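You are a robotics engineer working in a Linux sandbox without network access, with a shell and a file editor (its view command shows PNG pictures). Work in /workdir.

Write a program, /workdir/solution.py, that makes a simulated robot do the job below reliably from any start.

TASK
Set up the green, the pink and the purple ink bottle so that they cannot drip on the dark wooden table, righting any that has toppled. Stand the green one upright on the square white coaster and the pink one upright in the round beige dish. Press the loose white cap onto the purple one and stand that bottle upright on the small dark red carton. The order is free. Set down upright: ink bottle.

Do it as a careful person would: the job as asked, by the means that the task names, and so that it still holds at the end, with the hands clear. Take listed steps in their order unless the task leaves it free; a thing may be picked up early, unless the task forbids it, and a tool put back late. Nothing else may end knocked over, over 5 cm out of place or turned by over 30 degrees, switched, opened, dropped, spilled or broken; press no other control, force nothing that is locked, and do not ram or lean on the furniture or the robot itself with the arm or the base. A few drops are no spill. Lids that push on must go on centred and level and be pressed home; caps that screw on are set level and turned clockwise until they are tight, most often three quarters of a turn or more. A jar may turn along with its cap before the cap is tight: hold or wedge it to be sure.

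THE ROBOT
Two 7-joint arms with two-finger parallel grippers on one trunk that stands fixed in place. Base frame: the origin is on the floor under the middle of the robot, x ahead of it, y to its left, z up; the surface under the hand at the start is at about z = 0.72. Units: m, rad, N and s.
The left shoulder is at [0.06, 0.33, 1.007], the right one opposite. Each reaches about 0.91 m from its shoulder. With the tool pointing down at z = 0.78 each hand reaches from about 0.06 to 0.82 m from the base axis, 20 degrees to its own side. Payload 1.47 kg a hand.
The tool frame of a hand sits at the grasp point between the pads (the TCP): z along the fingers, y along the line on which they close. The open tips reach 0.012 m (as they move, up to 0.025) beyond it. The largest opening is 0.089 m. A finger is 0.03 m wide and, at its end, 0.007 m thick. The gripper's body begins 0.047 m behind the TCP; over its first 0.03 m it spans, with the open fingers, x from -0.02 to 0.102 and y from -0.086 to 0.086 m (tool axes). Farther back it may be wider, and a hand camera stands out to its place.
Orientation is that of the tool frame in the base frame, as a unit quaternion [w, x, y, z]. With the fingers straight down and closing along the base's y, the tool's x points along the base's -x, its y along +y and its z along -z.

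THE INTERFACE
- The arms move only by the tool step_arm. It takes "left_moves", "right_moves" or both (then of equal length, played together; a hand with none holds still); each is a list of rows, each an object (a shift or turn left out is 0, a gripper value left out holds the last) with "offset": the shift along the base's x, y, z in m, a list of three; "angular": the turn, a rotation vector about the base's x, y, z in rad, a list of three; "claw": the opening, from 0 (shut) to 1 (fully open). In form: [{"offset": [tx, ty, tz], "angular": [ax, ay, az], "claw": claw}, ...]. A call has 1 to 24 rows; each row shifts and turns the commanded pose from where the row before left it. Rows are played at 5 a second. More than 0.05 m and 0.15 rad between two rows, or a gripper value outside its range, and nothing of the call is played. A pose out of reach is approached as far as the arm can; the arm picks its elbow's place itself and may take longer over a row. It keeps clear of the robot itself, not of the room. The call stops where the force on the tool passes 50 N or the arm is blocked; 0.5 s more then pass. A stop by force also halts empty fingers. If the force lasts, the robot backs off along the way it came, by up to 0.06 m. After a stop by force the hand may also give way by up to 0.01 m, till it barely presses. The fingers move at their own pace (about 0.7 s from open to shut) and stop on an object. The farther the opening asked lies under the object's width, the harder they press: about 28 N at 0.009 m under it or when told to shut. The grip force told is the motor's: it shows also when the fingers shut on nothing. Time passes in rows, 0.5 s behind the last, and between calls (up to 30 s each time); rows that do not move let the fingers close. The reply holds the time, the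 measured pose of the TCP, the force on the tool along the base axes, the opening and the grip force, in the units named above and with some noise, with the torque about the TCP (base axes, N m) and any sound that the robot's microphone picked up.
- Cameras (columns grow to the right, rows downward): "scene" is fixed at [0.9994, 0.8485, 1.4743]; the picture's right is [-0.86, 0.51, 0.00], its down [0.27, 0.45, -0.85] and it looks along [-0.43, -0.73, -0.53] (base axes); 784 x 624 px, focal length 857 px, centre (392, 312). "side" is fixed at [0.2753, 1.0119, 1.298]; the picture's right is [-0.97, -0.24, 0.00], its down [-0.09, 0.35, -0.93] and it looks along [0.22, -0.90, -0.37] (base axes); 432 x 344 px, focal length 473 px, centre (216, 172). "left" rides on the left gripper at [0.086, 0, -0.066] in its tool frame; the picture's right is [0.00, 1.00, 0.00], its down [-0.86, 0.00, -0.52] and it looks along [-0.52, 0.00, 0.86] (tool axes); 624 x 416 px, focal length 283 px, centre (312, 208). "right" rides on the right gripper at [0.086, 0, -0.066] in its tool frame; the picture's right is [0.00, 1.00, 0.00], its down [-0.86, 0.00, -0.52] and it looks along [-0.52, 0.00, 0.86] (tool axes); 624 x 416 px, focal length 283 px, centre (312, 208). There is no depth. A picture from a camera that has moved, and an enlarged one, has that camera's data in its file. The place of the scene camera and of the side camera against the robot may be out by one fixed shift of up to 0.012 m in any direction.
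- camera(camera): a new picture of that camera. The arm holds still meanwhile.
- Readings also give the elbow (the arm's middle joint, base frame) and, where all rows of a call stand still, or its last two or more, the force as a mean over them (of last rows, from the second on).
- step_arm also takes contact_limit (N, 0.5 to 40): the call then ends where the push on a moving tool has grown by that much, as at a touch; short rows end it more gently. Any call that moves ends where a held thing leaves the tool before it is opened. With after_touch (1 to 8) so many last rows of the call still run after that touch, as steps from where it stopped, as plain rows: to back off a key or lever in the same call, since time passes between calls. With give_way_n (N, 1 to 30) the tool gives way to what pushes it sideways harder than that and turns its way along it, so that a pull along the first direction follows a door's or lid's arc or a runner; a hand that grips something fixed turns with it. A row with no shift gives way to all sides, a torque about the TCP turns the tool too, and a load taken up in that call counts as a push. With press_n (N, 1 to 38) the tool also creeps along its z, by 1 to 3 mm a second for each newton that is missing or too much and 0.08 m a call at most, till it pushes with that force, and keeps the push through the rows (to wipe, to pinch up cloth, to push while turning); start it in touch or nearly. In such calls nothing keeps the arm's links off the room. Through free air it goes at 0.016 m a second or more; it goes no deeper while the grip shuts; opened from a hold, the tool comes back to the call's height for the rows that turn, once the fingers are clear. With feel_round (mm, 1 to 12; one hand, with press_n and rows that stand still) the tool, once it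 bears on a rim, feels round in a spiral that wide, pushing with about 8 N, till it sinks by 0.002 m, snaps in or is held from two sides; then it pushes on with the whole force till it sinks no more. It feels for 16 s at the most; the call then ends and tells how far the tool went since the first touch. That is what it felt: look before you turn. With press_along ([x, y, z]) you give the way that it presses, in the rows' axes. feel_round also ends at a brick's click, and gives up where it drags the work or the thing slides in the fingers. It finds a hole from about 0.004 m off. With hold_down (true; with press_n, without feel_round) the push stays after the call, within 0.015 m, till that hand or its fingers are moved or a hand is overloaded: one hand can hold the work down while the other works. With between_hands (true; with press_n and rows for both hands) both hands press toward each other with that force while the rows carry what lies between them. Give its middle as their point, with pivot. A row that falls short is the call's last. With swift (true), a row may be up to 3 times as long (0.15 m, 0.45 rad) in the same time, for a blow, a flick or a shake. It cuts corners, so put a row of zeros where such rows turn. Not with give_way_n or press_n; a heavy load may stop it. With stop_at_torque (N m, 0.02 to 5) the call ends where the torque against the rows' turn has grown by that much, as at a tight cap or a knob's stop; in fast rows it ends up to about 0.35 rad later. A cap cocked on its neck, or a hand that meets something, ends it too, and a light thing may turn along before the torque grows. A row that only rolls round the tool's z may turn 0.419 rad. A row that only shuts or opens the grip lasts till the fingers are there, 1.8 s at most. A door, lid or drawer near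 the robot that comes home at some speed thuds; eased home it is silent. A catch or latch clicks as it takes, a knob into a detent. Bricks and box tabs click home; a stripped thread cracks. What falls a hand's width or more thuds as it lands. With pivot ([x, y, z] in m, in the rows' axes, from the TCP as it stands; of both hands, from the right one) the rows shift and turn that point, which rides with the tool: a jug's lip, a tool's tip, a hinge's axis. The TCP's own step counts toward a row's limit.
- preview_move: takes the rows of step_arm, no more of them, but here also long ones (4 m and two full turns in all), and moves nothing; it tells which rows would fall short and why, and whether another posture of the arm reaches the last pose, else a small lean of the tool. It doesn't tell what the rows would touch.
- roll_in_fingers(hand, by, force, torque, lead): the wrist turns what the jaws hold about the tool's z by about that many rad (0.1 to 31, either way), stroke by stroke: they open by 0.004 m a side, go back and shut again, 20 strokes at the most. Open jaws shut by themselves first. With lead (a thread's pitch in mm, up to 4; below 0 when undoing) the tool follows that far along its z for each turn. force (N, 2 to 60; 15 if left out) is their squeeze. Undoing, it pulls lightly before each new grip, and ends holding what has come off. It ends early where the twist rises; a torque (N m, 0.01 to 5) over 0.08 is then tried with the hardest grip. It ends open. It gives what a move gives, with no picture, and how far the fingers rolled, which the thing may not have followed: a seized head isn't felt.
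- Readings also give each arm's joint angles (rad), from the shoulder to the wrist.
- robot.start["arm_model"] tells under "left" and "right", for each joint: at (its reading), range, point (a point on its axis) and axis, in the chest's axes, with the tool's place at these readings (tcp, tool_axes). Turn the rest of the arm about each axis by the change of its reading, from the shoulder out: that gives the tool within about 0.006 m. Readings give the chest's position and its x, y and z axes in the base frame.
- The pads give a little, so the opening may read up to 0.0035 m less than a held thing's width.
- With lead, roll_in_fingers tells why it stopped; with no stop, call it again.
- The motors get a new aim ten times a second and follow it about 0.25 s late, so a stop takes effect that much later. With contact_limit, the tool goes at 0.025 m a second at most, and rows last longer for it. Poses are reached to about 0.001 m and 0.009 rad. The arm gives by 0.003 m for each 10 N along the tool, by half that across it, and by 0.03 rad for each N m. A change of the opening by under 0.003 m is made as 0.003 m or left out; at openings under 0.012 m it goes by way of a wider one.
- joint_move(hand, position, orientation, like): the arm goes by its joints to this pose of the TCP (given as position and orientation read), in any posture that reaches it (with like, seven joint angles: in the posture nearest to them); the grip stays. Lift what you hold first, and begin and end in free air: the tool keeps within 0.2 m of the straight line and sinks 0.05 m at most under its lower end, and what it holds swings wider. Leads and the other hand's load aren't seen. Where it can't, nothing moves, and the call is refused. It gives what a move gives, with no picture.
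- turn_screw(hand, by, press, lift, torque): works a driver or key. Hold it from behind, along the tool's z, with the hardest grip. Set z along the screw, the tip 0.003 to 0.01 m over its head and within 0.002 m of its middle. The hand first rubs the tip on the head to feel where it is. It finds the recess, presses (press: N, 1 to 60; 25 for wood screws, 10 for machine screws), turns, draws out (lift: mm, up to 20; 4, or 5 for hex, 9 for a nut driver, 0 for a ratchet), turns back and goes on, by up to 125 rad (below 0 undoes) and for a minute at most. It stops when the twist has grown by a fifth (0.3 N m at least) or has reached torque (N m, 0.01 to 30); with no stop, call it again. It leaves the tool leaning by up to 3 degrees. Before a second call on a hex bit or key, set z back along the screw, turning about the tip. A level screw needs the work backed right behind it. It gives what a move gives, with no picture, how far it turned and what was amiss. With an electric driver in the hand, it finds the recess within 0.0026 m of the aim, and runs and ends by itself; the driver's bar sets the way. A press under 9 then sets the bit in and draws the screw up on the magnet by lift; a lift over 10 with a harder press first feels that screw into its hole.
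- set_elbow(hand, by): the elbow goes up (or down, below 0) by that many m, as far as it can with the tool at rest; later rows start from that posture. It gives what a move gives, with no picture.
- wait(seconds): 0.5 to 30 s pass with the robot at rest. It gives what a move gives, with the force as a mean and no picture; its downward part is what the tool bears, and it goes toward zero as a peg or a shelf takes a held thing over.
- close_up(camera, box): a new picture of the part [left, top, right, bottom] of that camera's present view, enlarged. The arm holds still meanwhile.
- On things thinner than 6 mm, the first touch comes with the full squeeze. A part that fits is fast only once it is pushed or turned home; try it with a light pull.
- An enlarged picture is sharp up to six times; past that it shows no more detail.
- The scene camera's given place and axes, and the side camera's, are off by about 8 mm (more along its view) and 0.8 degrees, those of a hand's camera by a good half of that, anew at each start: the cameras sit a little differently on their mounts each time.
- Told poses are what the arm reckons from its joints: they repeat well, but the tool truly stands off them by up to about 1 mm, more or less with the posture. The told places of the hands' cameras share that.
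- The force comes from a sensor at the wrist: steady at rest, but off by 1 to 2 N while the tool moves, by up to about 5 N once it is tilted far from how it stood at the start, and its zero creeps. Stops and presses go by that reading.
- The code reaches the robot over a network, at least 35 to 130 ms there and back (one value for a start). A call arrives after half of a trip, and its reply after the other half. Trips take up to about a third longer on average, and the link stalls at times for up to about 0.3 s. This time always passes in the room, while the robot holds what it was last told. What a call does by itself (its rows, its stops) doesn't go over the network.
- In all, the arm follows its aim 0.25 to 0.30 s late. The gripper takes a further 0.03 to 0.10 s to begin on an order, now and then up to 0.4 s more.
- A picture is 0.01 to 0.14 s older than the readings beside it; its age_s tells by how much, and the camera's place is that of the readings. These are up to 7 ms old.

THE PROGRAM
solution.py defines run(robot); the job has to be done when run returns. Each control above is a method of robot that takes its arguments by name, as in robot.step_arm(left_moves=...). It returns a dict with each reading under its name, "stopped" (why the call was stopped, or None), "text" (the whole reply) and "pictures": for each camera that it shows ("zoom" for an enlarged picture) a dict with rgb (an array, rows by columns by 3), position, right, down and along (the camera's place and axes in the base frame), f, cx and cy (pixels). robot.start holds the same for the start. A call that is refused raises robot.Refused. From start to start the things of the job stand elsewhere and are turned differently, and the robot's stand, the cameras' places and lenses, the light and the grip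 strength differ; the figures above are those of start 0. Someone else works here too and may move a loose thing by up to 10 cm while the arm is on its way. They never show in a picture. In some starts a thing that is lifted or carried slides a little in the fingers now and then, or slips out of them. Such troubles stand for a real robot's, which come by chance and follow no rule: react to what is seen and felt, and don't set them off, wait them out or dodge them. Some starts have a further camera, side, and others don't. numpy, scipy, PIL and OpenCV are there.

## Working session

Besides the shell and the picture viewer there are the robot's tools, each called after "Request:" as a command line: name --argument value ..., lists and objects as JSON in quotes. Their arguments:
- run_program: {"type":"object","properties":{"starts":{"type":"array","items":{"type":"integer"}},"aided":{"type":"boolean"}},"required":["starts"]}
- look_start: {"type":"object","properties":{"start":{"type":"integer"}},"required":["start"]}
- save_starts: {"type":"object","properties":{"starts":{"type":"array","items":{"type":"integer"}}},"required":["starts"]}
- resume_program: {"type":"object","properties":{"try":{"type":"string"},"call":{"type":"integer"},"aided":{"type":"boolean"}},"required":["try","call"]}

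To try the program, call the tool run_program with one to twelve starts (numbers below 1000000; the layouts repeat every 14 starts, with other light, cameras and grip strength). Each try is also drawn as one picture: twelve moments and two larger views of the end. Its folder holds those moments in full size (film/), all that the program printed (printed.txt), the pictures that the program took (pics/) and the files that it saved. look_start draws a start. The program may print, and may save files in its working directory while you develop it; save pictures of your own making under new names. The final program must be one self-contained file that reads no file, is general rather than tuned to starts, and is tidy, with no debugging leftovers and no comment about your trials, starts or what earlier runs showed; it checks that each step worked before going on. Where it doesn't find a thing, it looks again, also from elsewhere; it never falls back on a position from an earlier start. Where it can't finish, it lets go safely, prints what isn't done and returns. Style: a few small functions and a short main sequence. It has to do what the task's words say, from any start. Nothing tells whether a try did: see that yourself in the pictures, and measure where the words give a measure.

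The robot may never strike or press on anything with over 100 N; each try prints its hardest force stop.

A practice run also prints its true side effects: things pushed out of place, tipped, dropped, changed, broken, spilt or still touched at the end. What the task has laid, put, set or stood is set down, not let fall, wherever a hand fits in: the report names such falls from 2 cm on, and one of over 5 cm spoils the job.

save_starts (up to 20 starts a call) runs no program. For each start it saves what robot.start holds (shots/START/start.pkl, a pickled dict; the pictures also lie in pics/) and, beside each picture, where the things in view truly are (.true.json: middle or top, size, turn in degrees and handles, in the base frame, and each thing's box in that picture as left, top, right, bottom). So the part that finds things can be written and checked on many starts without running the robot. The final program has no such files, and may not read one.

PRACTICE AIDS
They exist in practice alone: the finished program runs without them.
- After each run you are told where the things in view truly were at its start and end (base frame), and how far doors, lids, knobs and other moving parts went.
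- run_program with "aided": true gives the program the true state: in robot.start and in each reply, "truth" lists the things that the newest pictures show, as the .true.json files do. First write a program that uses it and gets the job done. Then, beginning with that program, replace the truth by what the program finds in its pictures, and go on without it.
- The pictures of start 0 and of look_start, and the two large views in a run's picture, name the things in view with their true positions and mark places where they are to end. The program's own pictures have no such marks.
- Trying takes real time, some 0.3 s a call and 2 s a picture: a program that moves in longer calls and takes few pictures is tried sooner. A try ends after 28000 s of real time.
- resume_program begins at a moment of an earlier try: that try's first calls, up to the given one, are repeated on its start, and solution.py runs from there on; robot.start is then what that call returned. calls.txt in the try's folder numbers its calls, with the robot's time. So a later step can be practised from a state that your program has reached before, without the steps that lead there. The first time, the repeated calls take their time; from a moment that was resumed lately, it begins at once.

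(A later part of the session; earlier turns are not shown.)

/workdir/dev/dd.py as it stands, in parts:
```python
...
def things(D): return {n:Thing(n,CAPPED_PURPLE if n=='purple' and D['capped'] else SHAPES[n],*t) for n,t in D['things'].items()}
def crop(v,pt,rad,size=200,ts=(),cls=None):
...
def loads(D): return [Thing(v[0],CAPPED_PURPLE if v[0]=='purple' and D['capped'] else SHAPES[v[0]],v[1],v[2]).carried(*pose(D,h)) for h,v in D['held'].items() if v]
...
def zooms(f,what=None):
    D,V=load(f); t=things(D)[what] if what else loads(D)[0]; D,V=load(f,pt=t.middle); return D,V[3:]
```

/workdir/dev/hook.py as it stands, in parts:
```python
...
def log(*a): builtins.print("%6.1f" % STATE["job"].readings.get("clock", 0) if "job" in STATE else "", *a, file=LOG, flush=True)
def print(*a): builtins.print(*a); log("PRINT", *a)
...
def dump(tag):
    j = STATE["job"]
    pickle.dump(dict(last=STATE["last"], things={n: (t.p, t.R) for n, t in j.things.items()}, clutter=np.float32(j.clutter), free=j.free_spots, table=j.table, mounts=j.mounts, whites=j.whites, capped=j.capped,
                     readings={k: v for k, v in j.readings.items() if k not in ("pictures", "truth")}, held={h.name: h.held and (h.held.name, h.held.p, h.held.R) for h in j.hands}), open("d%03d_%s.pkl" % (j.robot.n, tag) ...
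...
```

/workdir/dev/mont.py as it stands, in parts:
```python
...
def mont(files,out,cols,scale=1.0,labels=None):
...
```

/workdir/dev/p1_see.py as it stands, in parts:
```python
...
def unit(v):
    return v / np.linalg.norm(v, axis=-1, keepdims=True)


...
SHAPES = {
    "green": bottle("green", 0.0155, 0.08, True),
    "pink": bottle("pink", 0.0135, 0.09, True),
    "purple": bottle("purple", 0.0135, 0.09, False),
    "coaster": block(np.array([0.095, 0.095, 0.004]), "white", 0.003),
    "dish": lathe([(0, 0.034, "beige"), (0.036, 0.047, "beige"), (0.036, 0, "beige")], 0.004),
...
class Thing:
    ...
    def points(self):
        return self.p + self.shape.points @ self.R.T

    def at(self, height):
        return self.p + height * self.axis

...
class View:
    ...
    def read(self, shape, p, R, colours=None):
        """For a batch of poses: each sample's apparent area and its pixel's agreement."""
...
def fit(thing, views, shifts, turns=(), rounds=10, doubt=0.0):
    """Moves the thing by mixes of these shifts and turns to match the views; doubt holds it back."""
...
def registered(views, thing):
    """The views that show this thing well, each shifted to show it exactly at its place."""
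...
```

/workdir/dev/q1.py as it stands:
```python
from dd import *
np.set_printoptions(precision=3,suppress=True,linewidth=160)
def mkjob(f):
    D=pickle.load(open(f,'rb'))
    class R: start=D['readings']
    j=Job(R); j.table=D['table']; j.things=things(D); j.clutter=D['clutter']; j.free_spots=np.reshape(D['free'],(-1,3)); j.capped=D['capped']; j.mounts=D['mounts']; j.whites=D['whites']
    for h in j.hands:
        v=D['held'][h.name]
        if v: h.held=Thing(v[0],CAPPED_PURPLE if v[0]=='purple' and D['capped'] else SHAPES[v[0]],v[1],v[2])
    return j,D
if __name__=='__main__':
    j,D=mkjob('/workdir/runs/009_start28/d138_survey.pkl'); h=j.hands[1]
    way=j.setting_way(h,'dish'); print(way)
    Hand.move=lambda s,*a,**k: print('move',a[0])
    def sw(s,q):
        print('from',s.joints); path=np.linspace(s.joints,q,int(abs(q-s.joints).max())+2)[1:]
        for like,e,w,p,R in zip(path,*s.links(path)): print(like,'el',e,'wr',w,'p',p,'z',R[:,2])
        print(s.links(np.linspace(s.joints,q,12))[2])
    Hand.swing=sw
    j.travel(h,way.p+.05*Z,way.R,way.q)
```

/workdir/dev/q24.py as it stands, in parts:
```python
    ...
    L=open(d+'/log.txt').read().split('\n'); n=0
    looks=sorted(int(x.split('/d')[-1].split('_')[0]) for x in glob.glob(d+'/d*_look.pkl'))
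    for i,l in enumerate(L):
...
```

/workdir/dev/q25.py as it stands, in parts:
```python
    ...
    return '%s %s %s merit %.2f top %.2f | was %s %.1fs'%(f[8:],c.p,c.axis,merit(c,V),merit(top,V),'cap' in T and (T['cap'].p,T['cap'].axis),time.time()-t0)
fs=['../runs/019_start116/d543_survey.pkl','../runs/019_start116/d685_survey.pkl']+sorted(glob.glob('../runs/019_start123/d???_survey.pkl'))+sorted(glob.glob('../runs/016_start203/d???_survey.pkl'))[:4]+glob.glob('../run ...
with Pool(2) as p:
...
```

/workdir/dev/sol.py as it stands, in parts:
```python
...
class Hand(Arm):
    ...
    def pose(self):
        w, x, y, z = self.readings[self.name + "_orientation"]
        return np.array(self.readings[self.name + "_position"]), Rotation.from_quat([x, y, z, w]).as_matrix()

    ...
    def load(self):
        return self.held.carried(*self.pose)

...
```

```bash
cd /workdir/runs; for s in 214 217 219 221 222 223 224 226; do echo "=== $s"; grep -n -B5 "left the fingers" 020_start$s/log.txt | grep -v "^--" | sed 's/ q \[[^]]*\]//; s/ el \[[^]]*\]//; s/^[0-9]*[-:]//' | cut -c1-170; done
```

```text
=== 214
 165.4 HAND_OVER
 165.4   #139 step_ l 3 [0.6799, 0.076, 0.8404] F [-0.1, 0.0, -0.7] w 0.0276   
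 167.2   #140 joint l 0 [0.6318, 0.0588, 0.8697] F [0.1, 0.3, -0.6] w 0.0276 dq 0.00  
 168.8   #141 joint l 0 [0.583, 0.0426, 0.8986] F [0.2, 0.5, -0.6] w 0.0276 dq 0.02  
 170.2   #142 joint l 0 [0.536, 0.0272, 0.9274] F [-0.3, 0.5, -0.3] w 0.018 dq 0.01 thud, thud stopped (left hand): the held thing left the tool; the commanded pose 
 171.9 PRINT Looking again: the pink left the fingers
 276.5   #244 step_ l 1 [0.393, -0.1149, 0.8337] F [0.1, 0.4, -0.2] w 0.0487   
 278.0   #245 step_ l 2 [0.4334, -0.1257, 0.7993] F [-0.1, 0.3, -0.5] w 0.0487   
 280.7   #249 step_ l 1 [0.4334, -0.1255, 0.7996] F [-0.2, 0.4, 0.0] w 0.0276   
 282.2 SET_DOWN
 282.2   #250 step_ l 4 [0.4325, -0.1249, 0.9144] F [0.2, 0.7, -0.1] w 0.0177   stopped in row 4 (left hand): the held thing left the tool; the comman
 284.1 PRINT Looking again: the purple left the fingers
=== 217
 288.4 HAND_OVER
 288.4   #212 step_ l 2 [0.6842, 0.0152, 0.8245] F [-1.0, 1.7, 0.1] w 0.0273   
 290.0   #213 joint l 0 [0.6299, 0.0176, 0.8614] F [-0.2, 0.2, -0.1] w 0.0273 dq 0.01  
 291.6   #214 joint l 0 [0.5727, 0.0196, 0.8973] F [-0.6, 0.6, -0.5] w 0.0273 dq 0.01  
 293.0   #215 joint l 0 [0.5318, 0.0194, 0.9259] F [-1.7, 0.4, 0.3] w 0.0176 dq 0.08 thud, thud stopped (left hand): the held thing left the tool; the commanded pose 
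 294.3 PRINT Looking again: the pink left the fingers
=== 219
 266.3   #272 step_ l 2 [0.5707, 0.0158, 0.801] F [0.6, -0.1, 0.0] w 0.049   
 267.3   #273 step_ l 2 [0.5706, 0.0159, 0.8019] F [0.5, -0.3, -0.1] w 0.049   
 268.3   #277 step_ l 1 [0.5706, 0.0159, 0.8018] F [0.3, -0.3, -0.2] w 0.0274   
 269.8 SET_DOWN
 269.8   #278 step_ l 3 [0.5705, 0.0163, 0.8997] F [0.5, -0.3, -0.4] w 0.018   stopped in row 3 (left hand): the held thing left the tool; the comman
 271.4 PRINT Looking again: the purple left the fingers
 343.3   #333 step_ l 1 [0.5562, 0.014, 0.8542] F [0.3, -0.3, -0.3] w 0.049   
 344.9   #334 step_ l 2 [0.5748, 0.0093, 0.8019] F [0.5, -0.1, -0.2] w 0.049   
 347.8   #338 step_ l 1 [0.5746, 0.0092, 0.8022] F [0.4, -0.2, -0.1] w 0.0281   
 349.3 SET_DOWN
 349.3   #339 step_ l 3 [0.5748, 0.0089, 0.9002] F [0.7, -0.2, -0.6] w 0.018   stopped in row 3 (left hand): the held thing left the tool; the comman
 351.1 PRINT Looking again: the purple left the fingers
 424.6   #396 step_ l 2 [0.5727, 0.01, 0.8003] F [0.2, -0.2, 0.1] w 0.0468   
 427.4   #397 step_ l 2 [0.5721, 0.0098, 0.8013] F [0.5, 0.0, -0.3] w 0.0468   
 428.4   #401 step_ l 1 [0.5722, 0.0098, 0.8012] F [0.4, -0.1, -0.4] w 0.0281   
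 429.8 SET_DOWN
 429.8   #402 step_ l 4 [0.5719, 0.0101, 0.9083] F [0.2, 0.2, -0.3] w 0.018   stopped in row 4 (left hand): the held thing left the tool; the comman
 431.6 PRINT Looking again: the purple left the fingers
=== 221
 318.1   #327 step_ l 2 [0.6109, -0.0326, 0.8014] F [1.0, 0.0, 0.3] w 0.049   
 319.2   #331 step_ l 1 [0.6108, -0.0325, 0.8012] F [0.8, 0.2, 0.3] w 0.0275   
 320.8 SET_DOWN
 320.8   #332 step_ l 3 [0.6096, -0.0324, 0.8991] F [1.1, 0.4, -0.4] w 0.0275   
 322.5   #333 joint l 0 [0.7128, 0.0116, 0.9038] F [1.1, -1.0, 1.3] w 0.0177 dq 0.11 thud stopped (left hand): the held thing left the tool; the commanded pose 
 323.8 PRINT Looking again: the purple left the fingers
 482.3   #450 step_ l 2 [0.664, 0.0339, 0.753] F [0.3, -0.4, 0.4] w 0.0388   
 483.4   #451 step_ l 2 [0.6647, 0.0332, 0.753] F [0.2, -0.3, 0.1] w 0.0388   
 484.4   #455 step_ l 1 [0.6647, 0.0332, 0.753] F [0.3, -0.4, 0.2] w 0.0272   
 485.8 SET_DOWN
 485.8   #456 step_ l 6 [0.665, 0.0343, 0.9295] F [0.5, -0.4, 0.3] w 0.0177  thud stopped in row 6 (left hand): the held thing left the tool; the comman
 488.5 PRINT Looking again: the purple left the fingers
=== 222
 281.9   #274 step_ r 2 [0.4759, -0.1277, 0.8021] F [0.3, 0.1, 1.6] w 0.0488   
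 282.9   #275 step_ r 2 [0.4749, -0.1273, 0.8009] F [0.3, 0.1, 1.4] w 0.0488   
 284.0   #279 step_ r 1 [0.475, -0.1273, 0.8011] F [0.3, 0.1, 1.4] w 0.028   
 285.6 SET_DOWN
 285.6   #280 step_ r 5 [0.4754, -0.1276, 0.9456] F [0.4, -0.1, 1.2] w 0.018  thud stopped in row 5 (right hand): the held thing left the tool; the comma
 288.0 PRINT Looking again: the purple left the fingers
=== 223
 101.6   #65 step_ r 1 [0.5294, 0.08, 0.7461] F [-0.4, -0.3, 0.4] w 0.016   
 103.4 SET_DOWN
 103.4   #66 step_ r 1 [0.5292, 0.0794, 0.7795] F [0.1, -0.1, 0.3] w 0.016   
 104.8   #67 joint r 0 [0.484, -0.0364, 0.8203] F [0.0, 0.0, 0.0] w 0.016 dq 0.02  
 106.4   #68 joint r 0 [0.4628, -0.1245, 0.8559] F [1.1, -1.4, 0.5] w 0.0058 dq 0.16 thud stopped (right hand): the held thing left the tool; the commanded pose
 107.8 PRINT Looking again: the cap left the fingers
 266.0   #214 step_ l 2 [0.6182, 0.1473, 0.8202] F [-0.3, -1.2, 0.0] w 0.0528   
 267.1   #215 step_ l 2 [0.6174, 0.1481, 0.8212] F [-0.3, -0.9, -0.1] w 0.0528   
 268.1   #219 step_ l 1 [0.6184, 0.1489, 0.8211] F [-0.1, -0.7, 0.1] w 0.032   
 269.8 SET_DOWN
 269.8   #220 step_ l 2 [0.6179, 0.1489, 0.8692] F [-0.3, -0.9, 0.2] w 0.0221   stopped in row 2 (left hand): the held thing left the tool; the comman
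 271.4 PRINT Looking again: the green left the fingers
=== 224
 256.9   #251 step_ l 2 [0.6185, -0.039, 0.7998] F [-1.0, -1.6, -0.9] w 0.0499   
 259.7   #252 step_ l 2 [0.6189, -0.0387, 0.8009] F [-0.9, -1.7, -1.0] w 0.0499   
 260.7   #256 step_ l 1 [0.6189, -0.0388, 0.8008] F [-0.9, -1.6, -0.9] w 0.0272   
 262.1 SET_DOWN
 262.1   #257 step_ l 3 [0.6179, -0.0391, 0.9003] F [-1.0, -1.3, -0.8] w 0.0179   stopped in row 3 (left hand): the held thing left the tool; the comman
 263.8 PRINT Looking again: the purple left the fingers
 344.1   #315 step_ l 2 [0.5901, -0.0853, 0.7524] F [0.4, -0.1, -0.5] w 0.0451   
 347.1   #316 step_ l 2 [0.5898, -0.085, 0.7528] F [0.1, -0.3, -0.1] w 0.0451   
 348.1   #320 step_ l 1 [0.5899, -0.085, 0.7528] F [0.0, 0.0, 0.0] w 0.0272   
 349.6 HAND_OVER
 349.6   #321 step_ l 6 [0.5892, -0.0847, 0.8999] F [0.1, -0.1, -0.9] w 0.0179  thud stopped in row 5 (left hand): the held thing left the tool; the comman
 351.5 PRINT Looking again: the purple left the fingers
 463.4   #415 joint r 0 [0.4656, -0.2477, 1.0207] F [-0.3, 0.3, -0.4] w 0.0493 dq 0.02  
 464.7   #416 joint r 0 [0.4497, -0.2902, 1.03] F [-0.2, 0.2, -0.3] w 0.0493 dq 0.05  
 466.1 SET_DOWN
 466.1   #417 joint l 0 [0.6613, 0.039, 0.9181] F [-1.2, -1.7, -1.4] w 0.0282 dq 0.01  
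 468.1   #418 joint l 0 [0.7444, 0.0393, 0.9207] F [1.1, -3.8, 1.1] w 0.0179 dq 0.27 thud, thud stopped (left hand): the held thing left the tool; the commanded pose 
 469.5 PRINT Looking again: the purple left the fingers
 537.6   #472 step_ r 1 [0.7568, -0.0576, 0.8048] F [-0.1, -0.1, -0.4] w 0.04   
 539.2   #473 step_ r 2 [0.7778, -0.0593, 0.7537] F [-0.4, 0.0, -0.2] w 0.04   
 542.0   #477 step_ r 1 [0.7778, -0.0593, 0.7539] F [-0.4, 0.1, -0.1] w 0.0282   
 543.2 HAND_OVER
 543.2   #478 step_ r 5 [0.7775, -0.06, 0.8558] F [-0.4, 0.1, -0.7] w 0.0182   stopped in row 4 (right hand): the held thing left the tool; the comma
 545.1 PRINT Looking again: the purple left the fingers
=== 226
  82.4   #55 step_ r 1 [0.5311, 0.0304, 0.8021] F [-0.1, 0.2, 0.4] w 0.0363   
  84.0   #56 step_ r 2 [0.5301, 0.0301, 0.747] F [-0.2, -0.1, 0.3] w 0.0363   
  86.8   #60 step_ r 1 [0.5299, 0.0301, 0.7475] F [-0.2, -0.2, 0.2] w 0.016   
  88.2 SET_DOWN
  88.2   #61 step_ r 4 [0.53, 0.0301, 0.8701] F [0.1, 0.1, 0.1] w 0.0053  thud stopped in row 4 (right hand): the held thing left the tool; the comma
  90.3 PRINT Looking again: the cap left the fingers
```

```bash
cd /workdir/runs; sed 's/ q \[[^]]*\]//; s/ el \[[^]]*\]//' 020_start217/log.txt | awk '$1>44 && $1<160' | cut -c1-170 | grep -v "joint" | head -60
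```

```text
  49.6 loose cap cap p[0.5327, 0.0286, 0.7203] a[0.0, 0.0, 1.0]  merit 0.92
  49.6 SURVEY table 0.7203 undone ['pink', 'green', 'purple', 'cap']
  49.6     green p[0.6223, 0.0962, 0.7492] a[0.0, 0.0, 1.0]  merit 0.59
  49.6     pink p[0.6546, 0.0118, 0.7347] a[0.99, -0.11, 0.02]  merit 0.63
  49.6     purple p[0.5528, -0.1985, 0.7203] a[0.0, 0.0, 1.0]  merit 0.77
  49.6     coaster p[0.4691, -0.0863, 0.7203] a[0.0, 0.0, 1.0]  merit 0.98
  49.6     dish p[0.4934, 0.1375, 0.7203] a[0.0, 0.0, 1.0]  merit 0.93
  49.6     carton p[0.7486, -0.0551, 0.7203] a[0.0, 0.0, 1.0]  merit 0.65
  49.6     cap p[0.5327, 0.0286, 0.7203] a[0.0, 0.0, 1.0]  merit 0.92
  49.6 PLAN cap right cost 1.7 a-12 h19 hd-45/180 gap30/12
  49.6 taking cap right cost 1.7 a-12 h19 hd-45/180 gap30/12
  77.9   #45 step_ r 1 [0.5463, 0.0149, 0.9604] F [0.3, -0.2, 0.1] w 0.0363   
  79.0   #49 step_ r 5 [0.5464, 0.015, 0.8186] F [0.3, -0.3, 0.3] w 0.0363   
  85.9 refit cap p[0.5319, 0.0289, 0.7203] a[0.0, 0.0, 1.0] 
  85.9   #56 step_ r 1 [0.5439, 0.0177, 0.804] F [0.1, 0.0, -0.1] w 0.0363   
  87.9   #57 step_ r 2 [0.5344, 0.025, 0.7486] F [0.3, -0.3, 0.0] w 0.0363   
  90.8   #58 step_ r 2 [0.5355, 0.0255, 0.75] F [0.3, -0.4, -0.1] w 0.0363   
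  91.9   #62 step_ r 1 [0.5352, 0.0257, 0.75] F [0.3, -0.4, -0.2] w 0.0147   
  93.8 SET_DOWN
  93.8   #63 step_ r 6 [0.5349, 0.0245, 0.9447] F [0.2, -0.3, -0.3] w 0.0147   
 105.8   #73 step_ r 3 [0.5481, -0.1985, 0.8649] F [-0.2, 0.3, 0.1] w 0.0147   
 110.3 refit purple p[0.5526, -0.1983, 0.7203] a[0.0, 0.0, 1.0] 
 110.3   #80 step_ r 1 [0.5481, -0.1977, 0.8483] F [-0.1, 0.2, 0.3] w 0.0147   
 112.8   #81 step_ r 2 [0.548, -0.1978, 0.8485] F [-0.1, 0.0, 0.3] w 0.0147   
 113.9   #82 step_ r 2 [0.548, -0.1978, 0.8484] F [-0.1, 0.0, 0.3] w 0.0147   
 115.0   #83 step_ r 2 [0.5481, -0.1992, 0.8473] F [0.0, 0.3, 0.3] w 0.0147   
 116.1   #84 step_ r 16 [0.5486, -0.1991, 0.8395] F [0.0, 0.1, 0.4] w 0.0147   stopped in row 9 (right hand): the force on the tool changed by as muc
 118.6   #88 step_ r 1 [0.5484, -0.199, 0.8395] F [0.0, 0.1, 0.1] w 0.0319   
 120.2   #89 step_ r 2 [0.5336, -0.1992, 0.9073] F [-0.2, 0.0, 0.1] w 0.0319  thud, thud 
 121.3 PRINT Looking again: the cap does not look as expected
 121.3 BACK_OFF
 121.3   #96 step_ r 2 [0.5331, -0.1993, 0.9614] F [0.0, 0.6, -0.1] w 0.0319   
 128.6   #100 step_ l 1 [0.4498, 0.2902, 1.0302] F [-0.4, 1.3, 0.0] w 0.0196   
 148.5   #117 step_ r 1 [0.4499, -0.2902, 1.03] F [0.3, 0.3, 1.0] w 0.02   
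```

```bash
cd /workdir/dev; ls ../runs/020_start217/*.pkl | head -5; cat > q26.py <<'E'
from q1 import *
ims=[]
for f in ['d055','d079']:
    D,V=zooms('../runs/020_start217/%s_look.pkl'%f,'cap' if f=='d055' else 'purple'); T=things(D)
    ts=[T['cap']] if f=='d055' else [T['purple']]+loads(D)
    for v in V: ims.append(crop(v,ts[0].middle if f=='d055' else ts[0].at(.1),.05,400,ts))
mont(ims,'m0.png',3)
E
python q26.py
```

```text
../runs/020_start217/d040_survey.pkl
../runs/020_start217/d055_look.pkl
../runs/020_start217/d079_look.pkl
../runs/020_start217/d095_look.pkl
../runs/020_start217/d134_survey.pkl
```

View /workdir/dev/m0.png

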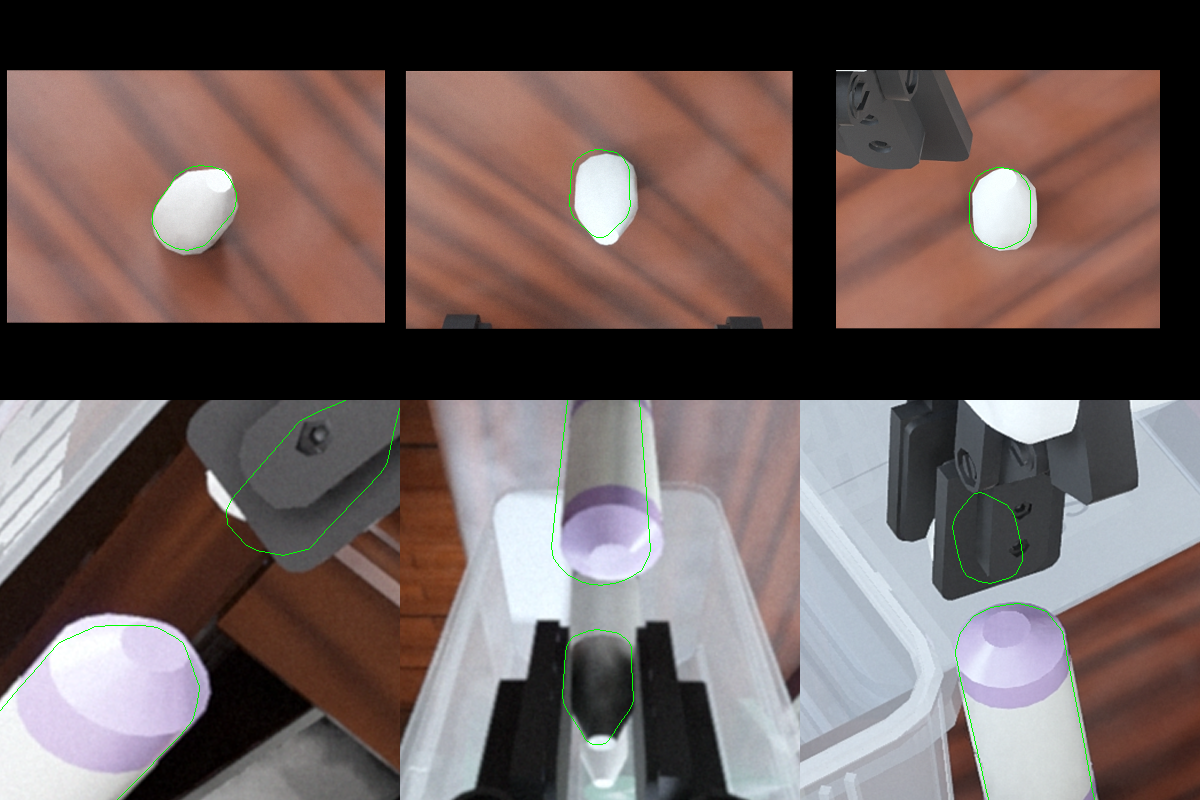

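```bash
cd /workdir/dev; cat > q27.py <<'E'
import glob,re,numpy as np
NUM=r'\[([^\]]*)\]'
def vec(s): return np.array([float(x) for x in s.split(',')])
for d in sorted(glob.glob('../runs/01[3-9]*')+glob.glob('../runs/02*')):
    L=open(d+'/log.txt').read().split('\n')
    for i,l in enumerate(L):
        m=re.search(r'the (\w+) left the fingers|drill: (cap)',l)
        if not m: continue
        n=m[1] or m[2]; mv=[x for x in L[:i] if ' #' in x]
        if m[2]: mv=mv[:-1]
        p=vec(re.findall(NUM,mv[-1])[0]); p0=vec(re.findall(NUM,mv[-2])[0]); 
        j=next(k for k in range(i,len(L)) if 'SURVEY' in L[k]); f=[x for x in L[j:j+8] if x[6:].startswith('     '+n)]
        st=[x for x in L[:i] if 'HAND_OVER' in x or 'SET_DOWN' in x or 'taking' in x][-1].split()[1]
        if f: q,a=map(vec,re.findall(NUM,f[0])[:2]); c=q+a*(.011 if n=='cap' else .055); o='went %3.0f mm to %s %s'%(np.linalg.norm((c-p)[:2])*1e3,c.round(2),'up' if a[2]>.9 else '')
        else: o='LOST'
        print(d[8:].replace('_start','_'),n.ljust(6),st.ljust(9),'tcp',p.round(2),'h %3.0f..%3.0f'%((p0[2]-.72)*1e3,(p[2]-.72)*1e3),'thud' if 'thud' in mv[-1] else '    ',o)
E
python q27.py; cd ../runs; for d in 016* 020*; do echo -n "$(grep -c HAND_OVER $d/log.txt) "; done
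```

```text
013_37 pink   HAND_OVER tcp [0.66 0.06 0.84] h  38..121      went  43 mm to [0.7  0.09 0.74] 
013_37 green  SET_DOWN  tcp [0.62 0.15 0.93] h 103..211      went  97 mm to [0.59 0.05 0.74] 
014_31 green  SET_DOWN  tcp [0.67 0.05 0.9 ] h 101..180 thud went  87 mm to [0.67 0.13 0.74] 
015_105 green  SET_DOWN  tcp [0.62 0.1  0.89] h 102..166 thud went 107 mm to [0.63 0.21 0.74] 
015_105 green  SET_DOWN  tcp [0.62 0.2  0.92] h  37..199 thud went  40 mm to [0.65 0.23 0.74] 
015_111 pink   SET_DOWN  tcp [0.58 0.21 0.83] h 181..111 thud went  61 mm to [0.56 0.16 0.73] 
016_200 pink   HAND_OVER tcp [0.68 0.08 0.84] h  35..120 thud went  27 mm to [0.71 0.08 0.74] 
016_203 cap    SET_DOWN  tcp [0.53 0.02 0.94] h  31..225 thud went 222 mm to [ 0.69 -0.13  0.74] up
016_204 pink   HAND_OVER tcp [0.64 0.01 0.84] h  31..120 thud went  18 mm to [0.65 0.02 0.74] 
016_204 purple SET_DOWN  tcp [ 0.43 -0.17  0.91] h  82..193      went  10 mm to [ 0.44 -0.17  0.78] up
016_207 pink   HAND_OVER tcp [0.58 0.01 0.9 ] h  35..182 thud went   9 mm to [0.58 0.02 0.74] 
016_207 pink   HAND_OVER tcp [0.54 0.03 0.89] h 150..169 thud went  60 mm to [0.6  0.04 0.74] 
016_207 pink   HAND_OVER tcp [0.55 0.07 0.85] h  34..135      went  51 mm to [0.6  0.04 0.74] 
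016_207 pink   HAND_OVER tcp [0.55 0.06 0.88] h 135..164 thud went  27 mm to [0.55 0.03 0.74] 
019_114 cap    taking    tcp [0.53 0.03 0.83] h  27..106      went  38 mm to [0.57 0.04 0.73] 
019_115 cap    taking    tcp [ 0.58 -0.02  0.8 ] h  27.. 84      went 122 mm to [ 0.46 -0.02  0.73] 
019_116 cap    taking    tcp [0.53 0.08 0.8 ] h  27.. 80      went 150 mm to [ 0.47 -0.06  0.73] 
019_117 cap    taking    tcp [ 0.58 -0.02  0.81] h  27.. 95      went  23 mm to [ 0.6  -0.01  0.73] 
019_118 cap    taking    tcp [ 0.53 -0.02  0.82] h  27.. 99      went 115 mm to [ 0.65 -0.02  0.73] 
019_119 cap    taking    tcp [0.53 0.03 0.82] h  30..104      went 132 mm to [ 0.66 -0.01  0.73] 
019_120 cap    taking    tcp [0.53 0.03 0.83] h  27..105      went  89 mm to [0.59 0.09 0.73] 
019_121 cap    taking    tcp [0.53 0.08 0.84] h  27..121      went   2 mm to [0.53 0.08 0.73] up
019_123 cap    taking    tcp [0.53 0.03 0.83] h  26..109      went 258 mm to [0.64 0.27 0.73] up
019_123 cap    SET_DOWN  tcp [ 0.5  -0.19  0.93] h 210..207 thud went 382 mm to [ 0.86 -0.07  0.73] 
019_124 cap    taking    tcp [ 0.53 -0.02  0.84] h  27..124      went  10 mm to [ 0.52 -0.03  0.73] up
020_214 pink   HAND_OVER tcp [0.54 0.03 0.93] h 179..207 thud LOST
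020_214 purple SET_DOWN  tcp [ 0.43 -0.12  0.91] h  80..194      went  47 mm to [ 0.43 -0.17  0.73] 
020_217 pink   HAND_OVER tcp [0.53 0.02 0.93] h 177..206 thud went  68 mm to [ 0.54 -0.05  0.73] 
020_219 purple SET_DOWN  tcp [0.57 0.02 0.9 ] h  82..180      went  10 mm to [0.58 0.01 0.78] up
020_219 purple SET_DOWN  tcp [0.57 0.01 0.9 ] h  82..180      went   1 mm to [0.58 0.01 0.78] up
020_219 purple SET_DOWN  tcp [0.57 0.01 0.91] h  81..188      went   4 mm to [0.58 0.01 0.78] up
020_221 purple SET_DOWN  tcp [0.71 0.01 0.9 ] h 179..184 thud went  48 mm to [0.66 0.01 0.73] 
020_221 purple SET_DOWN  tcp [0.66 0.03 0.93] h  33..210 thud went  48 mm to [0.71 0.05 0.74] 
020_222 purple SET_DOWN  tcp [ 0.48 -0.13  0.95] h  81..226 thud went   5 mm to [ 0.48 -0.12  0.77] up
020_223 cap    SET_DOWN  tcp [ 0.46 -0.12  0.86] h 100..136 thud LOST
020_223 green  SET_DOWN  tcp [0.62 0.15 0.87] h 101..149      went  87 mm to [0.56 0.08 0.74] 
020_224 purple SET_DOWN  tcp [ 0.62 -0.04  0.9 ] h  81..180      went  94 mm to [ 0.57 -0.12  0.73] 
020_224 purple HAND_OVER tcp [ 0.59 -0.08  0.9 ] h  33..180 thud went  32 mm to [ 0.58 -0.11  0.73] 
020_224 purple SET_DOWN  tcp [0.74 0.04 0.92] h 198..201 thud went 119 mm to [ 0.81 -0.06  0.73] 
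020_224 purple HAND_OVER tcp [ 0.78 -0.06  0.86] h  34..136      went  32 mm to [ 0.81 -0.07  0.73] 
020_226 cap    SET_DOWN  tcp [0.53 0.03 0.87] h  28..150 thud went 194 mm to [ 0.66 -0.11  0.73] 
3 0 0 1 4 0 5 2 0 0 0 1 1 0 0 2 1 1 1 1 0 5 0 1 
```

```bash
cd /workdir/dev; cat > q28.py <<'E'
from q1 import *
import glob
ims=[];names=[]
for d in sorted(glob.glob('../runs/01[3-9]*')+glob.glob('../runs/02*')):
    for f in sorted(glob.glob(d+'/d*_look.pkl')):
        D=pickle.load(open(f,'rb')); h=[h for h,v in D['held'].items() if v and v[0]=='cap']
        if not h: continue
        D,V=zooms(f); c=loads(D)[0]; v=[v for v in V if v.camera==h[0]]
        if v:
            im=crop(v[0],c.middle,.028,150,[c]); cv2.putText(im,d.split('start')[1],(2,12),0,.45,(0,255,255),1); ims.append(im); names.append(f)
        break
pickle.dump(names,open('caphover.pkl','wb'))
mont(ims,'m0.png',10); print(len(ims))
E
python q28.py
```

```text
49
```

View /workdir/dev/m0.png

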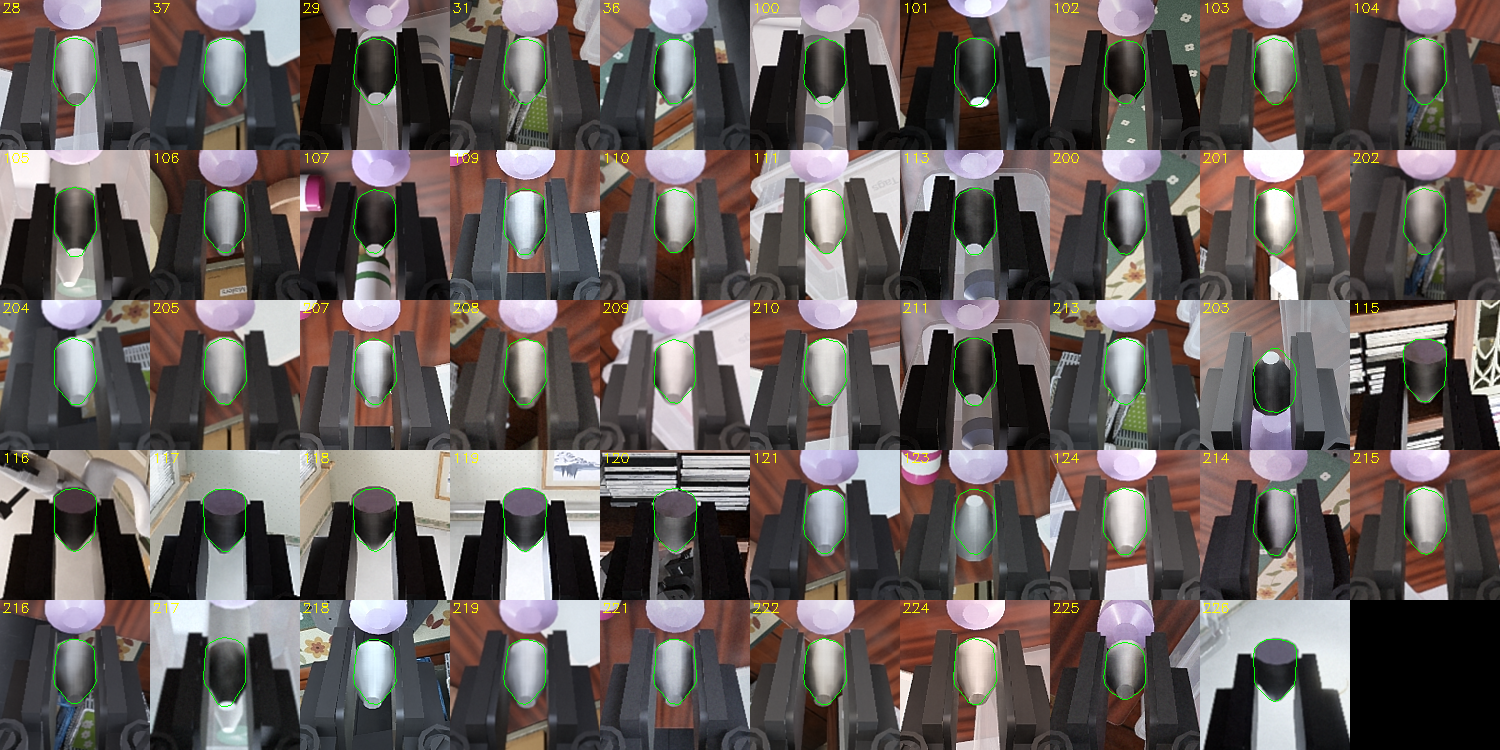

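```bash
cd /workdir/dev; cat > q29.py <<'E'
from q1 import *
import glob,copy
from multiprocessing import Pool
P=SHAPES['purple']; SIDE=P[(P.points[:,2]<.0828)]
def one(f):
    d=f.rsplit('/',1)[0]; L=sorted(glob.glob(d+'/d???_look.pkl')); i=L.index(f) if f in L else -1
    if i<1: return
    D,V=zooms(f,'purple'); h=[h for h,v in D['held'].items() if v][0]
    if abs(D['held'][h][2][2,2])<.9: return
    D0,V0=zooms(L[i-1],'cap'); c0=things(D0)['cap']; pu0=things(D)['purple']
    own=lambda V:[v for v in V if v.camera==h]
    F=lambda t,V:fit(t,V,[X*.002,Y*.002],doubt=.004)
    Rt,Rs=pose(D0,h)[1],pose(D,h)[1]
    dc=F(c0,own(V0)).p-F(c0,V0).p; dp=F(pu0,own(V)).p-F(pu0,V).p
    xt,xs=unit(Rt[:,0]*[1,1,0]),unit(Rs[:,0]*[1,1,0])
    corr=dp-xs*(dc@xt)
    off=np.full(3,np.nan)
    try:
        D2,V2=zooms(L[i+2],'purple'); T=things(D2)
        if 'cap' in T and T['cap'].p[2]>.8 and not any(D2['held'].values()):
            pu=F(replace(T['purple'],shape=SIDE),V2); W=list(registered(V2,pu)) or V2
            off=fit(Thing('cap',SHAPES['cap'],pu.at(.09),pu.R),W,pu.R.T[:2]*.0015,doubt=.002).p-pu.p
    except Exception as e: pass
    return d[8:],np.degrees(np.arccos(np.clip(xt@xs,-1,1))),off[:2]*1e3,(off+corr)[:2]*1e3,dc@xt*1e3,np.array([dp@xs,dp@np.cross(Z,xs)])*1e3
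np.set_printoptions(precision=1)
with Pool(2) as p:
    R=[o for o in p.map(one,pickle.load(open('caphover.pkl','rb'))) if o]
for o in R: print(o[0][9:],'turn %3.0f'%o[1],'now',o[2],'own',o[3],'dcap %.1f'%o[4],'dpur',o[5])
for k in (2,3): a=np.array([np.hypot(*o[k]) for o in R]); print('rms %.2f max %.2f'%(np.sqrt(np.nanmean(a**2)),np.nanmax(a)))
E
OMP_NUM_THREADS=1 python q29.py
```

```text
28 turn  30 now [-0.4  0. ] own [-0.9  0.2] dcap 0.2 dpur [0.2 0.6]
37 turn  60 now [0.4 0.7] own [0.4 1. ] dcap -0.0 dpur [-0.1  0.4]
29 turn  75 now [-0.6 -0.3] own [0.9 1.6] dcap 0.6 dpur [-0.4 -2.2]
31 turn  60 now [-0.8  0.2] own [-1.4 -0.6] dcap 0.4 dpur [-0.4 -0.6]
36 turn  45 now [-0.1 -0.5] own [-0.7 -1.1] dcap 0.0 dpur [-0.  -0.9]
100 turn  75 now [-0.3 -0.3] own [0.3 0.7] dcap 0.0 dpur [-0.5 -1.1]
101 turn  15 now [-0.9 -0.5] own [-8.6  2.2] dcap -8.1 dpur [-0.  -0.7]
102 turn  30 now [-0.8 -0.4] own [-0.3 -0.3] dcap -0.3 dpur [-0.3  0.5]
103 turn  15 now [ 0.4 -0.7] own [ 0.1 -0. ] dcap 1.2 dpur [1.6 0.5]
104 turn  15 now [-0.2 -0.4] own [-0.3 -0.8] dcap 0.0 dpur [-0.2 -0.3]
105 turn 135 now [-0.1 -1.1] own [-0.4 -0.6] dcap -0.4 dpur [ 0.  -0.4]
106 turn  15 now [-0.3 -0.1] own [-0.8 -0.1] dcap -1.0 dpur [-1.4 -0.1]
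107 turn  15 now [-0.2  0.6] own [-0.3  1. ] dcap -0.1 dpur [-0.5 -0.2]
109 turn   0 now [-0.5 -0.6] own [-0.5 -0.7] dcap -0.6 dpur [-0.5 -0.1]
110 turn  30 now [-0.1 -0.6] own [-0.1 -0.5] dcap 0.4 dpur [0.5 0. ]
111 turn  45 now [ 0.2 -0.5] own [ 0.  -0.5] dcap -0.0 dpur [-0.1  0.1]
113 turn  90 now [-0.7 -0.4] own [-0.8  0.1] dcap -0.4 dpur [-0.3 -0.5]
200 turn  15 now [-0.4 -0.4] own [-1.4 -1.6] dcap -1.2 dpur [-0.6 -1.5]
201 turn  30 now [ 0.2 -0.5] own [-1.2 -0.6] dcap 0.5 dpur [-0.6  0.9]
202 turn  15 now [ 0.2 -0.3] own [ 0.1 -0.7] dcap 0.3 dpur [ 0.1 -0.3]
204 turn  15 now [-0.3  0.4] own [-0.4 -0.1] dcap 0.2 dpur [ 0.2 -0.5]
205 turn  60 now [-0.3  0.5] own [-0.3  0.6] dcap 0.3 dpur [0.3 0.1]
207 turn   0 now [-0.2 -0.2] own [-0.6 -0.2] dcap -0.2 dpur [-0.5 -0. ]
208 turn  30 now [-0.4 -0.4] own [-0.5 -0.3] dcap -1.1 dpur [-1.   0.2]
209 turn  45 now [-0.4  0.2] own [-0.9 -0.1] dcap -0.1 dpur [-0.7  0.3]
210 turn  30 now [-0.2 -0.7] own [-0.1 -0.5] dcap -0.3 dpur [-0.1  0. ]
211 turn  90 now [-0.9  0.1] own [0.2 0.6] dcap 0.3 dpur [-0.8 -0.5]
213 turn  60 now [-0.5 -0.6] own [-0.3 -0.7] dcap -0.2 dpur [-0.  -0.1]
121 turn  60 now [-0.   0.6] own [-0.2  0.8] dcap -0.0 dpur [-0.3  0.1]
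123 turn  46 now [-3.7  2.7] own [-2.3  1.7] dcap -2.2 dpur [-0.6 -0.5]
124 turn  30 now [-0.3 -0.8] own [-0.4 -0.8] dcap 0.0 dpur [0.  0.1]
214 turn  15 now [-0.  -0.8] own [-0.6 -1.4] dcap -0.3 dpur [-0.1 -0.8]
215 turn  15 now [-0.2 -0.3] own [-0.8 -0.7] dcap 0.5 dpur [-0.1  0.3]
216 turn  15 now [0.1 0.1] own [0.1 0.2] dcap -0.7 dpur [-0.6  0.1]
217 turn 135 now [nan nan] own [nan nan] dcap -0.4 dpur [ 3. -2.]
218 turn  15 now [-0.1 -0.5] own [-0.1 -1.3] dcap -0.9 dpur [-0.6 -0.7]
219 turn  60 now [-0.2  0.1] own [-0.3  0.2] dcap -0.1 dpur [-0.3  0. ]
221 turn   0 now [-0.3  0.5] own [-0.6  0.8] dcap -0.5 dpur [-0.7  0.3]
222 turn  30 now [-0.2 -0.8] own [-1.1 -0.9] dcap 0.0 dpur [-0.6  0.6]
224 turn  30 now [ 0.  -0.3] own [-0.4 -0.2] dcap -0.0 dpur [0.  0.4]
225 turn  60 now [-0. -0.] own [-0.2 -0.1] dcap -0.1 dpur [-0.3  0. ]
rms 0.96 max 4.57
rms 1.75 max 8.86
```

```bash
cd /workdir/dev; cat q14.py | head -40; cat > q30.py <<'E'
from q1 import *
import glob,copy,re
from multiprocessing import Pool
def one(d):
    f=sorted(glob.glob(d+'/d???_survey.pkl'))[0]; D,V=load(f); T=things(D); o=d[8:]+' tab %.4f '%D['table']
    for c in ('left','right','scene'):
        o+=' %s%s'%(c[0],np.round(D['mounts'][c]*1e3).astype(int).tolist())
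    E=[]
    for v in V:
        t=T['cap']; s=fit(t,[v],v.R.T[:2]*.0015,doubt=.004); E.append(np.linalg.norm(s.p-t.p)*1e3)
    return o+' '+str(np.round(E,1))
with Pool(2) as p:
    for o in p.imap(one,sorted(glob.glob('../runs/016*')+glob.glob('../runs/020*'))): print(o.replace(', ',','))
E
OMP_NUM_THREADS=1 python q30.py
```

```text
from q1 import *
import glob,json,re,time
from PIL import Image
def pic(d,name):
    f=sorted(glob.glob(d+'/pics/*_%s.png'%name))[0]; J=json.load(open(f[:-4]+'.json')); J['rgb']=np.array(Image.open(f).convert('RGB')); return J
for d in sorted(glob.glob('../runs/015_*'))[int(sys.argv[1])::2]:
    f=sorted(glob.glob(d+'/*survey.pkl'))[0]; D=pickle.load(open(f,'rb')); T=things(D)
    L=open(d+'/log.txt').read().split('SURVEY')[1].split('\n')[1:8]
    true={l.split()[1]:T[l.split()[1]].middle-np.array(eval(re.search(r'err (\[[^]]*\])',l).group(1)))/1e3 for l in L if 'err' in l}
    def errs(m,tb):
        V=[View(c,p,blinds(p['readings'])).develop(m[c],D['whites'][c]) for _,c,p in D['last']]
        return np.array([settle(T[n],V,tb,.0015).middle-true[n] for n in ('green','pink','purple','cap','coaster') if n in true])*1e3
    o='%s old %.4f rms %s'%(d[-3:],D['table'],np.sqrt((errs(D['mounts'],D['table'])**2).mean(0)).round(1))
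    for first in ([View(c,pic(d,c)) for c in SIGN],[]):
        t0=time.time(); m,t=calibrate(first+[View(c,p) for _,c,p in D['last']],.72)
        o+=' | %.4f %s %.0fs'%(t,np.sqrt((errs(m,t)**2).mean(0)).round(1),time.time()-t0)
    print(o,flush=True)
016_start200 tab 0.7205  l[-1,-1,1,-1,0,-4] r[1,5,-1,3,-2,5] s[7,-1,2,3,-10,-13] [0.9 1.3 0.9 0.5 0.3 0.3 0.5 1.5 0.3]
016_start201 tab 0.7196  l[-2,-4,3,-9,-3,2] r[-4,-2,-7,-9,10,-5] s[18,4,1,6,0,5] [0.6 0.4 0.8 1.2 0.3 0.5 0.8 0.6 1.2]
016_start202 tab 0.7209  l[-3,4,10,0,8,5] r[4,0,5,-2,-5,0] s[-3,6,0,10,-6,10] [1.4 1.  0.8 0.4 0.7 0.  0.3 1.1 1. ]
016_start203 tab 0.7210  l[2,-2,-14,1,-5,0] r[3,-3,4,9,-3,2] s[1,8,2,5,0,3] [0.1 0.  0.4 0.5 0.2 0.4 0.3 1.5 1. ]
016_start204 tab 0.7200  l[-3,2,5,4,5,3] r[-5,0,7,-6,6,7] s[-13,6,0,5,1,-11] [0.2 0.  1.  0.2 0.3 0.4 0.1 2.9 0.3]
016_start205 tab 0.7209  l[0,-2,-2,-1,0,-3] r[3,-6,-1,3,3,0] s[-8,5,-14,-14,-10,2] [0.7 1.1 0.7 0.9 0.5 0.1 0.3 2.1 0.2]
016_start207 tab 0.7206  l[4,0,0,0,-7,5] r[-1,-1,4,-9,-2,-3] s[-2,10,-4,-2,14,-1] [0.4 0.  0.9 0.9 0.7 0.6 0.3 1.4 0.7]
016_start208 tab 0.7195  l[4,2,5,3,-1,6] r[4,0,8,-11,3,6] s[-1,-3,7,-2,17,16] [0.2 1.  0.5 0.3 0.4 0.  0.7 1.4 0.5]
016_start209 tab 0.7213  l[-3,1,8,0,5,-9] r[1,1,-9,-1,8,-6] s[1,-2,1,2,7,-2] [0.7 1.5 0.5 3.3 0.7 0.4 0.5 1.1 6.2]
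016_start210 tab 0.7204  l[2,0,9,-1,-1,7] r[3,-2,3,1,1,4] s[-5,-1,-6,4,1,-10] [ 0.3  0.   0.6  0.6  0.5  0.8  0.6  2.5 12.6]
016_start211 tab 0.7202  l[0,2,-1,0,4,-1] r[0,-2,7,1,9,6] s[-4,0,3,8,-9,13] [1.8 0.  0.2 2.  0.4 0.3 0.6 0.7 0.8]
016_start213 tab 0.7202  l[5,4,7,0,6,5] r[1,0,-1,-2,-4,4] s[-12,-10,-1,-4,5,13] [0.7 0.4 0.9 0.2 0.7 0.  1.  0.2 2.4]
020_start214 tab 0.7198  l[1,0,12,4,5,8] r[6,-3,-4,1,6,-6] s[-3,-2,-18,12,13,-3] [0.2 1.  0.5 0.6 0.2 0.5 0.4 1.5 0.8]
020_start215 tab 0.7206  l[-1,-5,2,-1,6,-1] r[-2,-2,-4,-7,-2,7] s[4,-4,-3,0,-4,3] [0.2 0.2 0.7 0.3 0.5 1.5 0.7 1.3 0.6]
020_start216 tab 0.7192  l[-5,-2,1,-4,-3,-3] r[1,0,-11,8,-6,-4] s[1,8,5,-7,0,0] [0.4 1.3 0.6 0.6 0.8 0.  0.9 1.3 0.6]
020_start217 tab 0.7203  l[1,-1,7,-2,-1,6] r[1,-3,-4,-4,-4,-7] s[0,-9,11,15,3,-14] [0.6 0.  0.8 0.  0.7 0.6 0.4 2.2 0.6]
020_start218 tab 0.7192  l[3,0,3,5,-2,8] r[3,2,6,-1,-2,-3] s[-2,-4,-4,-4,-12,-3] [0.4 0.  0.7 0.5 0.3 0.9 0.4 1.1 0.6]
020_start219 tab 0.7202  l[6,1,4,-1,-11,4] r[-2,3,-2,-8,-2,-2] s[2,0,-6,0,13,0] [0.9 0.  1.3 0.  0.6 0.2 0.3 2.5 0.4]
020_start221 tab 0.7198  l[0,0,-5,-2,-2,-2] r[0,0,1,-4,-2,-4] s[-5,8,-15,-12,-5,3] [0.3 0.  0.9 0.2 0.8 2.4 0.9 2.2 1.9]
020_start222 tab 0.7199  l[4,-3,-4,0,0,7] r[2,2,7,6,-4,-10] s[6,10,-3,-2,0,3] [0.  1.8 0.7 1.1 0.6 0.  0.4 0.3 0.8]
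020_start223 tab 0.7194  l[-1,2,6,8,-3,3] r[-1,-4,2,3,9,8] s[8,-9,9,5,-2,-3] [0.5 0.9 0.8 1.3 0.6 0.7 1.7 1.3 0.1]
020_start224 tab 0.7200  l[-1,-2,11,-2,1,5] r[-1,-1,2,2,-1,0] s[-1,5,9,-7,6,4] [0.6 0.  0.4 1.1 1.3 1.1 1.9 1.1 1.8]
020_start225 tab 0.7199  l[2,-5,2,-4,4,7] r[2,1,0,7,-3,2] s[-1,12,-12,9,-2,2] [0.7 0.  0.3 0.6 2.  2.1 3.  1.4 0.8]
020_start226 tab 0.7201  l[-1,1,7,1,10,-3] r[-2,-1,4,-7,-6,-5] s[-4,15,-6,4,10,-16] [0.2 0.  0.6 0.2 0.5 0.  1.  1.  0. ]
```

```bash
cd /workdir/dev; cat t8.py
```

```text
# kinematic dry run of the whole job on saved surveys
from q1 import *
import time,glob
def put(s,q):
    _,_,(p,),(R,)=s.links(q[None]); r=s.readings; r[s.name+'_position']=p; r[s.name+'_orientation']=np.roll(Rotation.from_matrix(R).as_quat(),1); r[s.name+'_joint angles']=q
def mv(s,p,R=None,**k):
    R=s.pose[1] if R is None else R
    c,q=s.best_postures(p[None],R[None],J.obstacles(s),s.joints,50)
    if np.isinf(c[0]): raise Trouble('fell short')
    put(s,q[0])
def fingers(s,o): s.readings[s.name+'_gripper_width']=o
def grip(s,t): fingers(s,2*t.shape.radius); s.held=t.gripped(*s.pose)
def press(j):
    pl=j.pressing_way(); j.travel(pl.hand,pl.taking.p+.025*Z,pl.taking.R,pl.taking.q,.02); j.capped=True; del j.things['cap']; j.things['purple']=replace(j.things['purple'],shape=CAPPED_PURPLE); j.rest(pl.hand)
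def ease(j,t): j.things[t.name]=replace(t,p=t.p-.045*t.axis); OUT.append('EASE'); return True
fr=Job.free_route
def free_route(j,h,q,b,o):
    r=fr(j,h,q,b,o); _,w,ps,Rs=h.links(np.linspace(r[:-1],r[1:],8).reshape(-1,7)); g=min(o.gap(p,R,b) for p,R in zip(ps,Rs))
    if h.held or g<.012: OUT.append('%s%s z%.0f g%.0f n%d'%(h.name[0],h.held.name[:3] if h.held else '',(ps[:,2].max()-j.table)*100,g*1e3,len(r)-1))
    return r
Job.free_route=free_route; Hand.move=mv; Hand.move_exactly=mv; Hand.swing=lambda s,a,q: put(s,q); Hand.set_fingers=fingers; Hand.grip=grip
Hand.touch_down=lambda s,m: (mv(s,s.pose[0]-.008*Z),1); Hand.play=lambda s,*a,**k: 0
Job.look=Job.look_at=Job.check_scene=Job.refit_load=Job.survey=lambda *a: 0; Job.refit=lambda j,n,v: j.things[n]; Job.press_cap=press; Job.ease_out=ease
for f in sys.argv[1:]:
    J,D=mkjob(f); OUT=[]; t=time.time()
    for i in range(25):
        if not J.undone(): break
        try: J.advance()
        except Trouble as e: OUT.append('!!'+str(e)); J.setbacks+=1
    print(f.split('/')[2][9:],J.undone(),' | '.join(OUT),'t%.0f'%(time.time()-t),flush=True)
```

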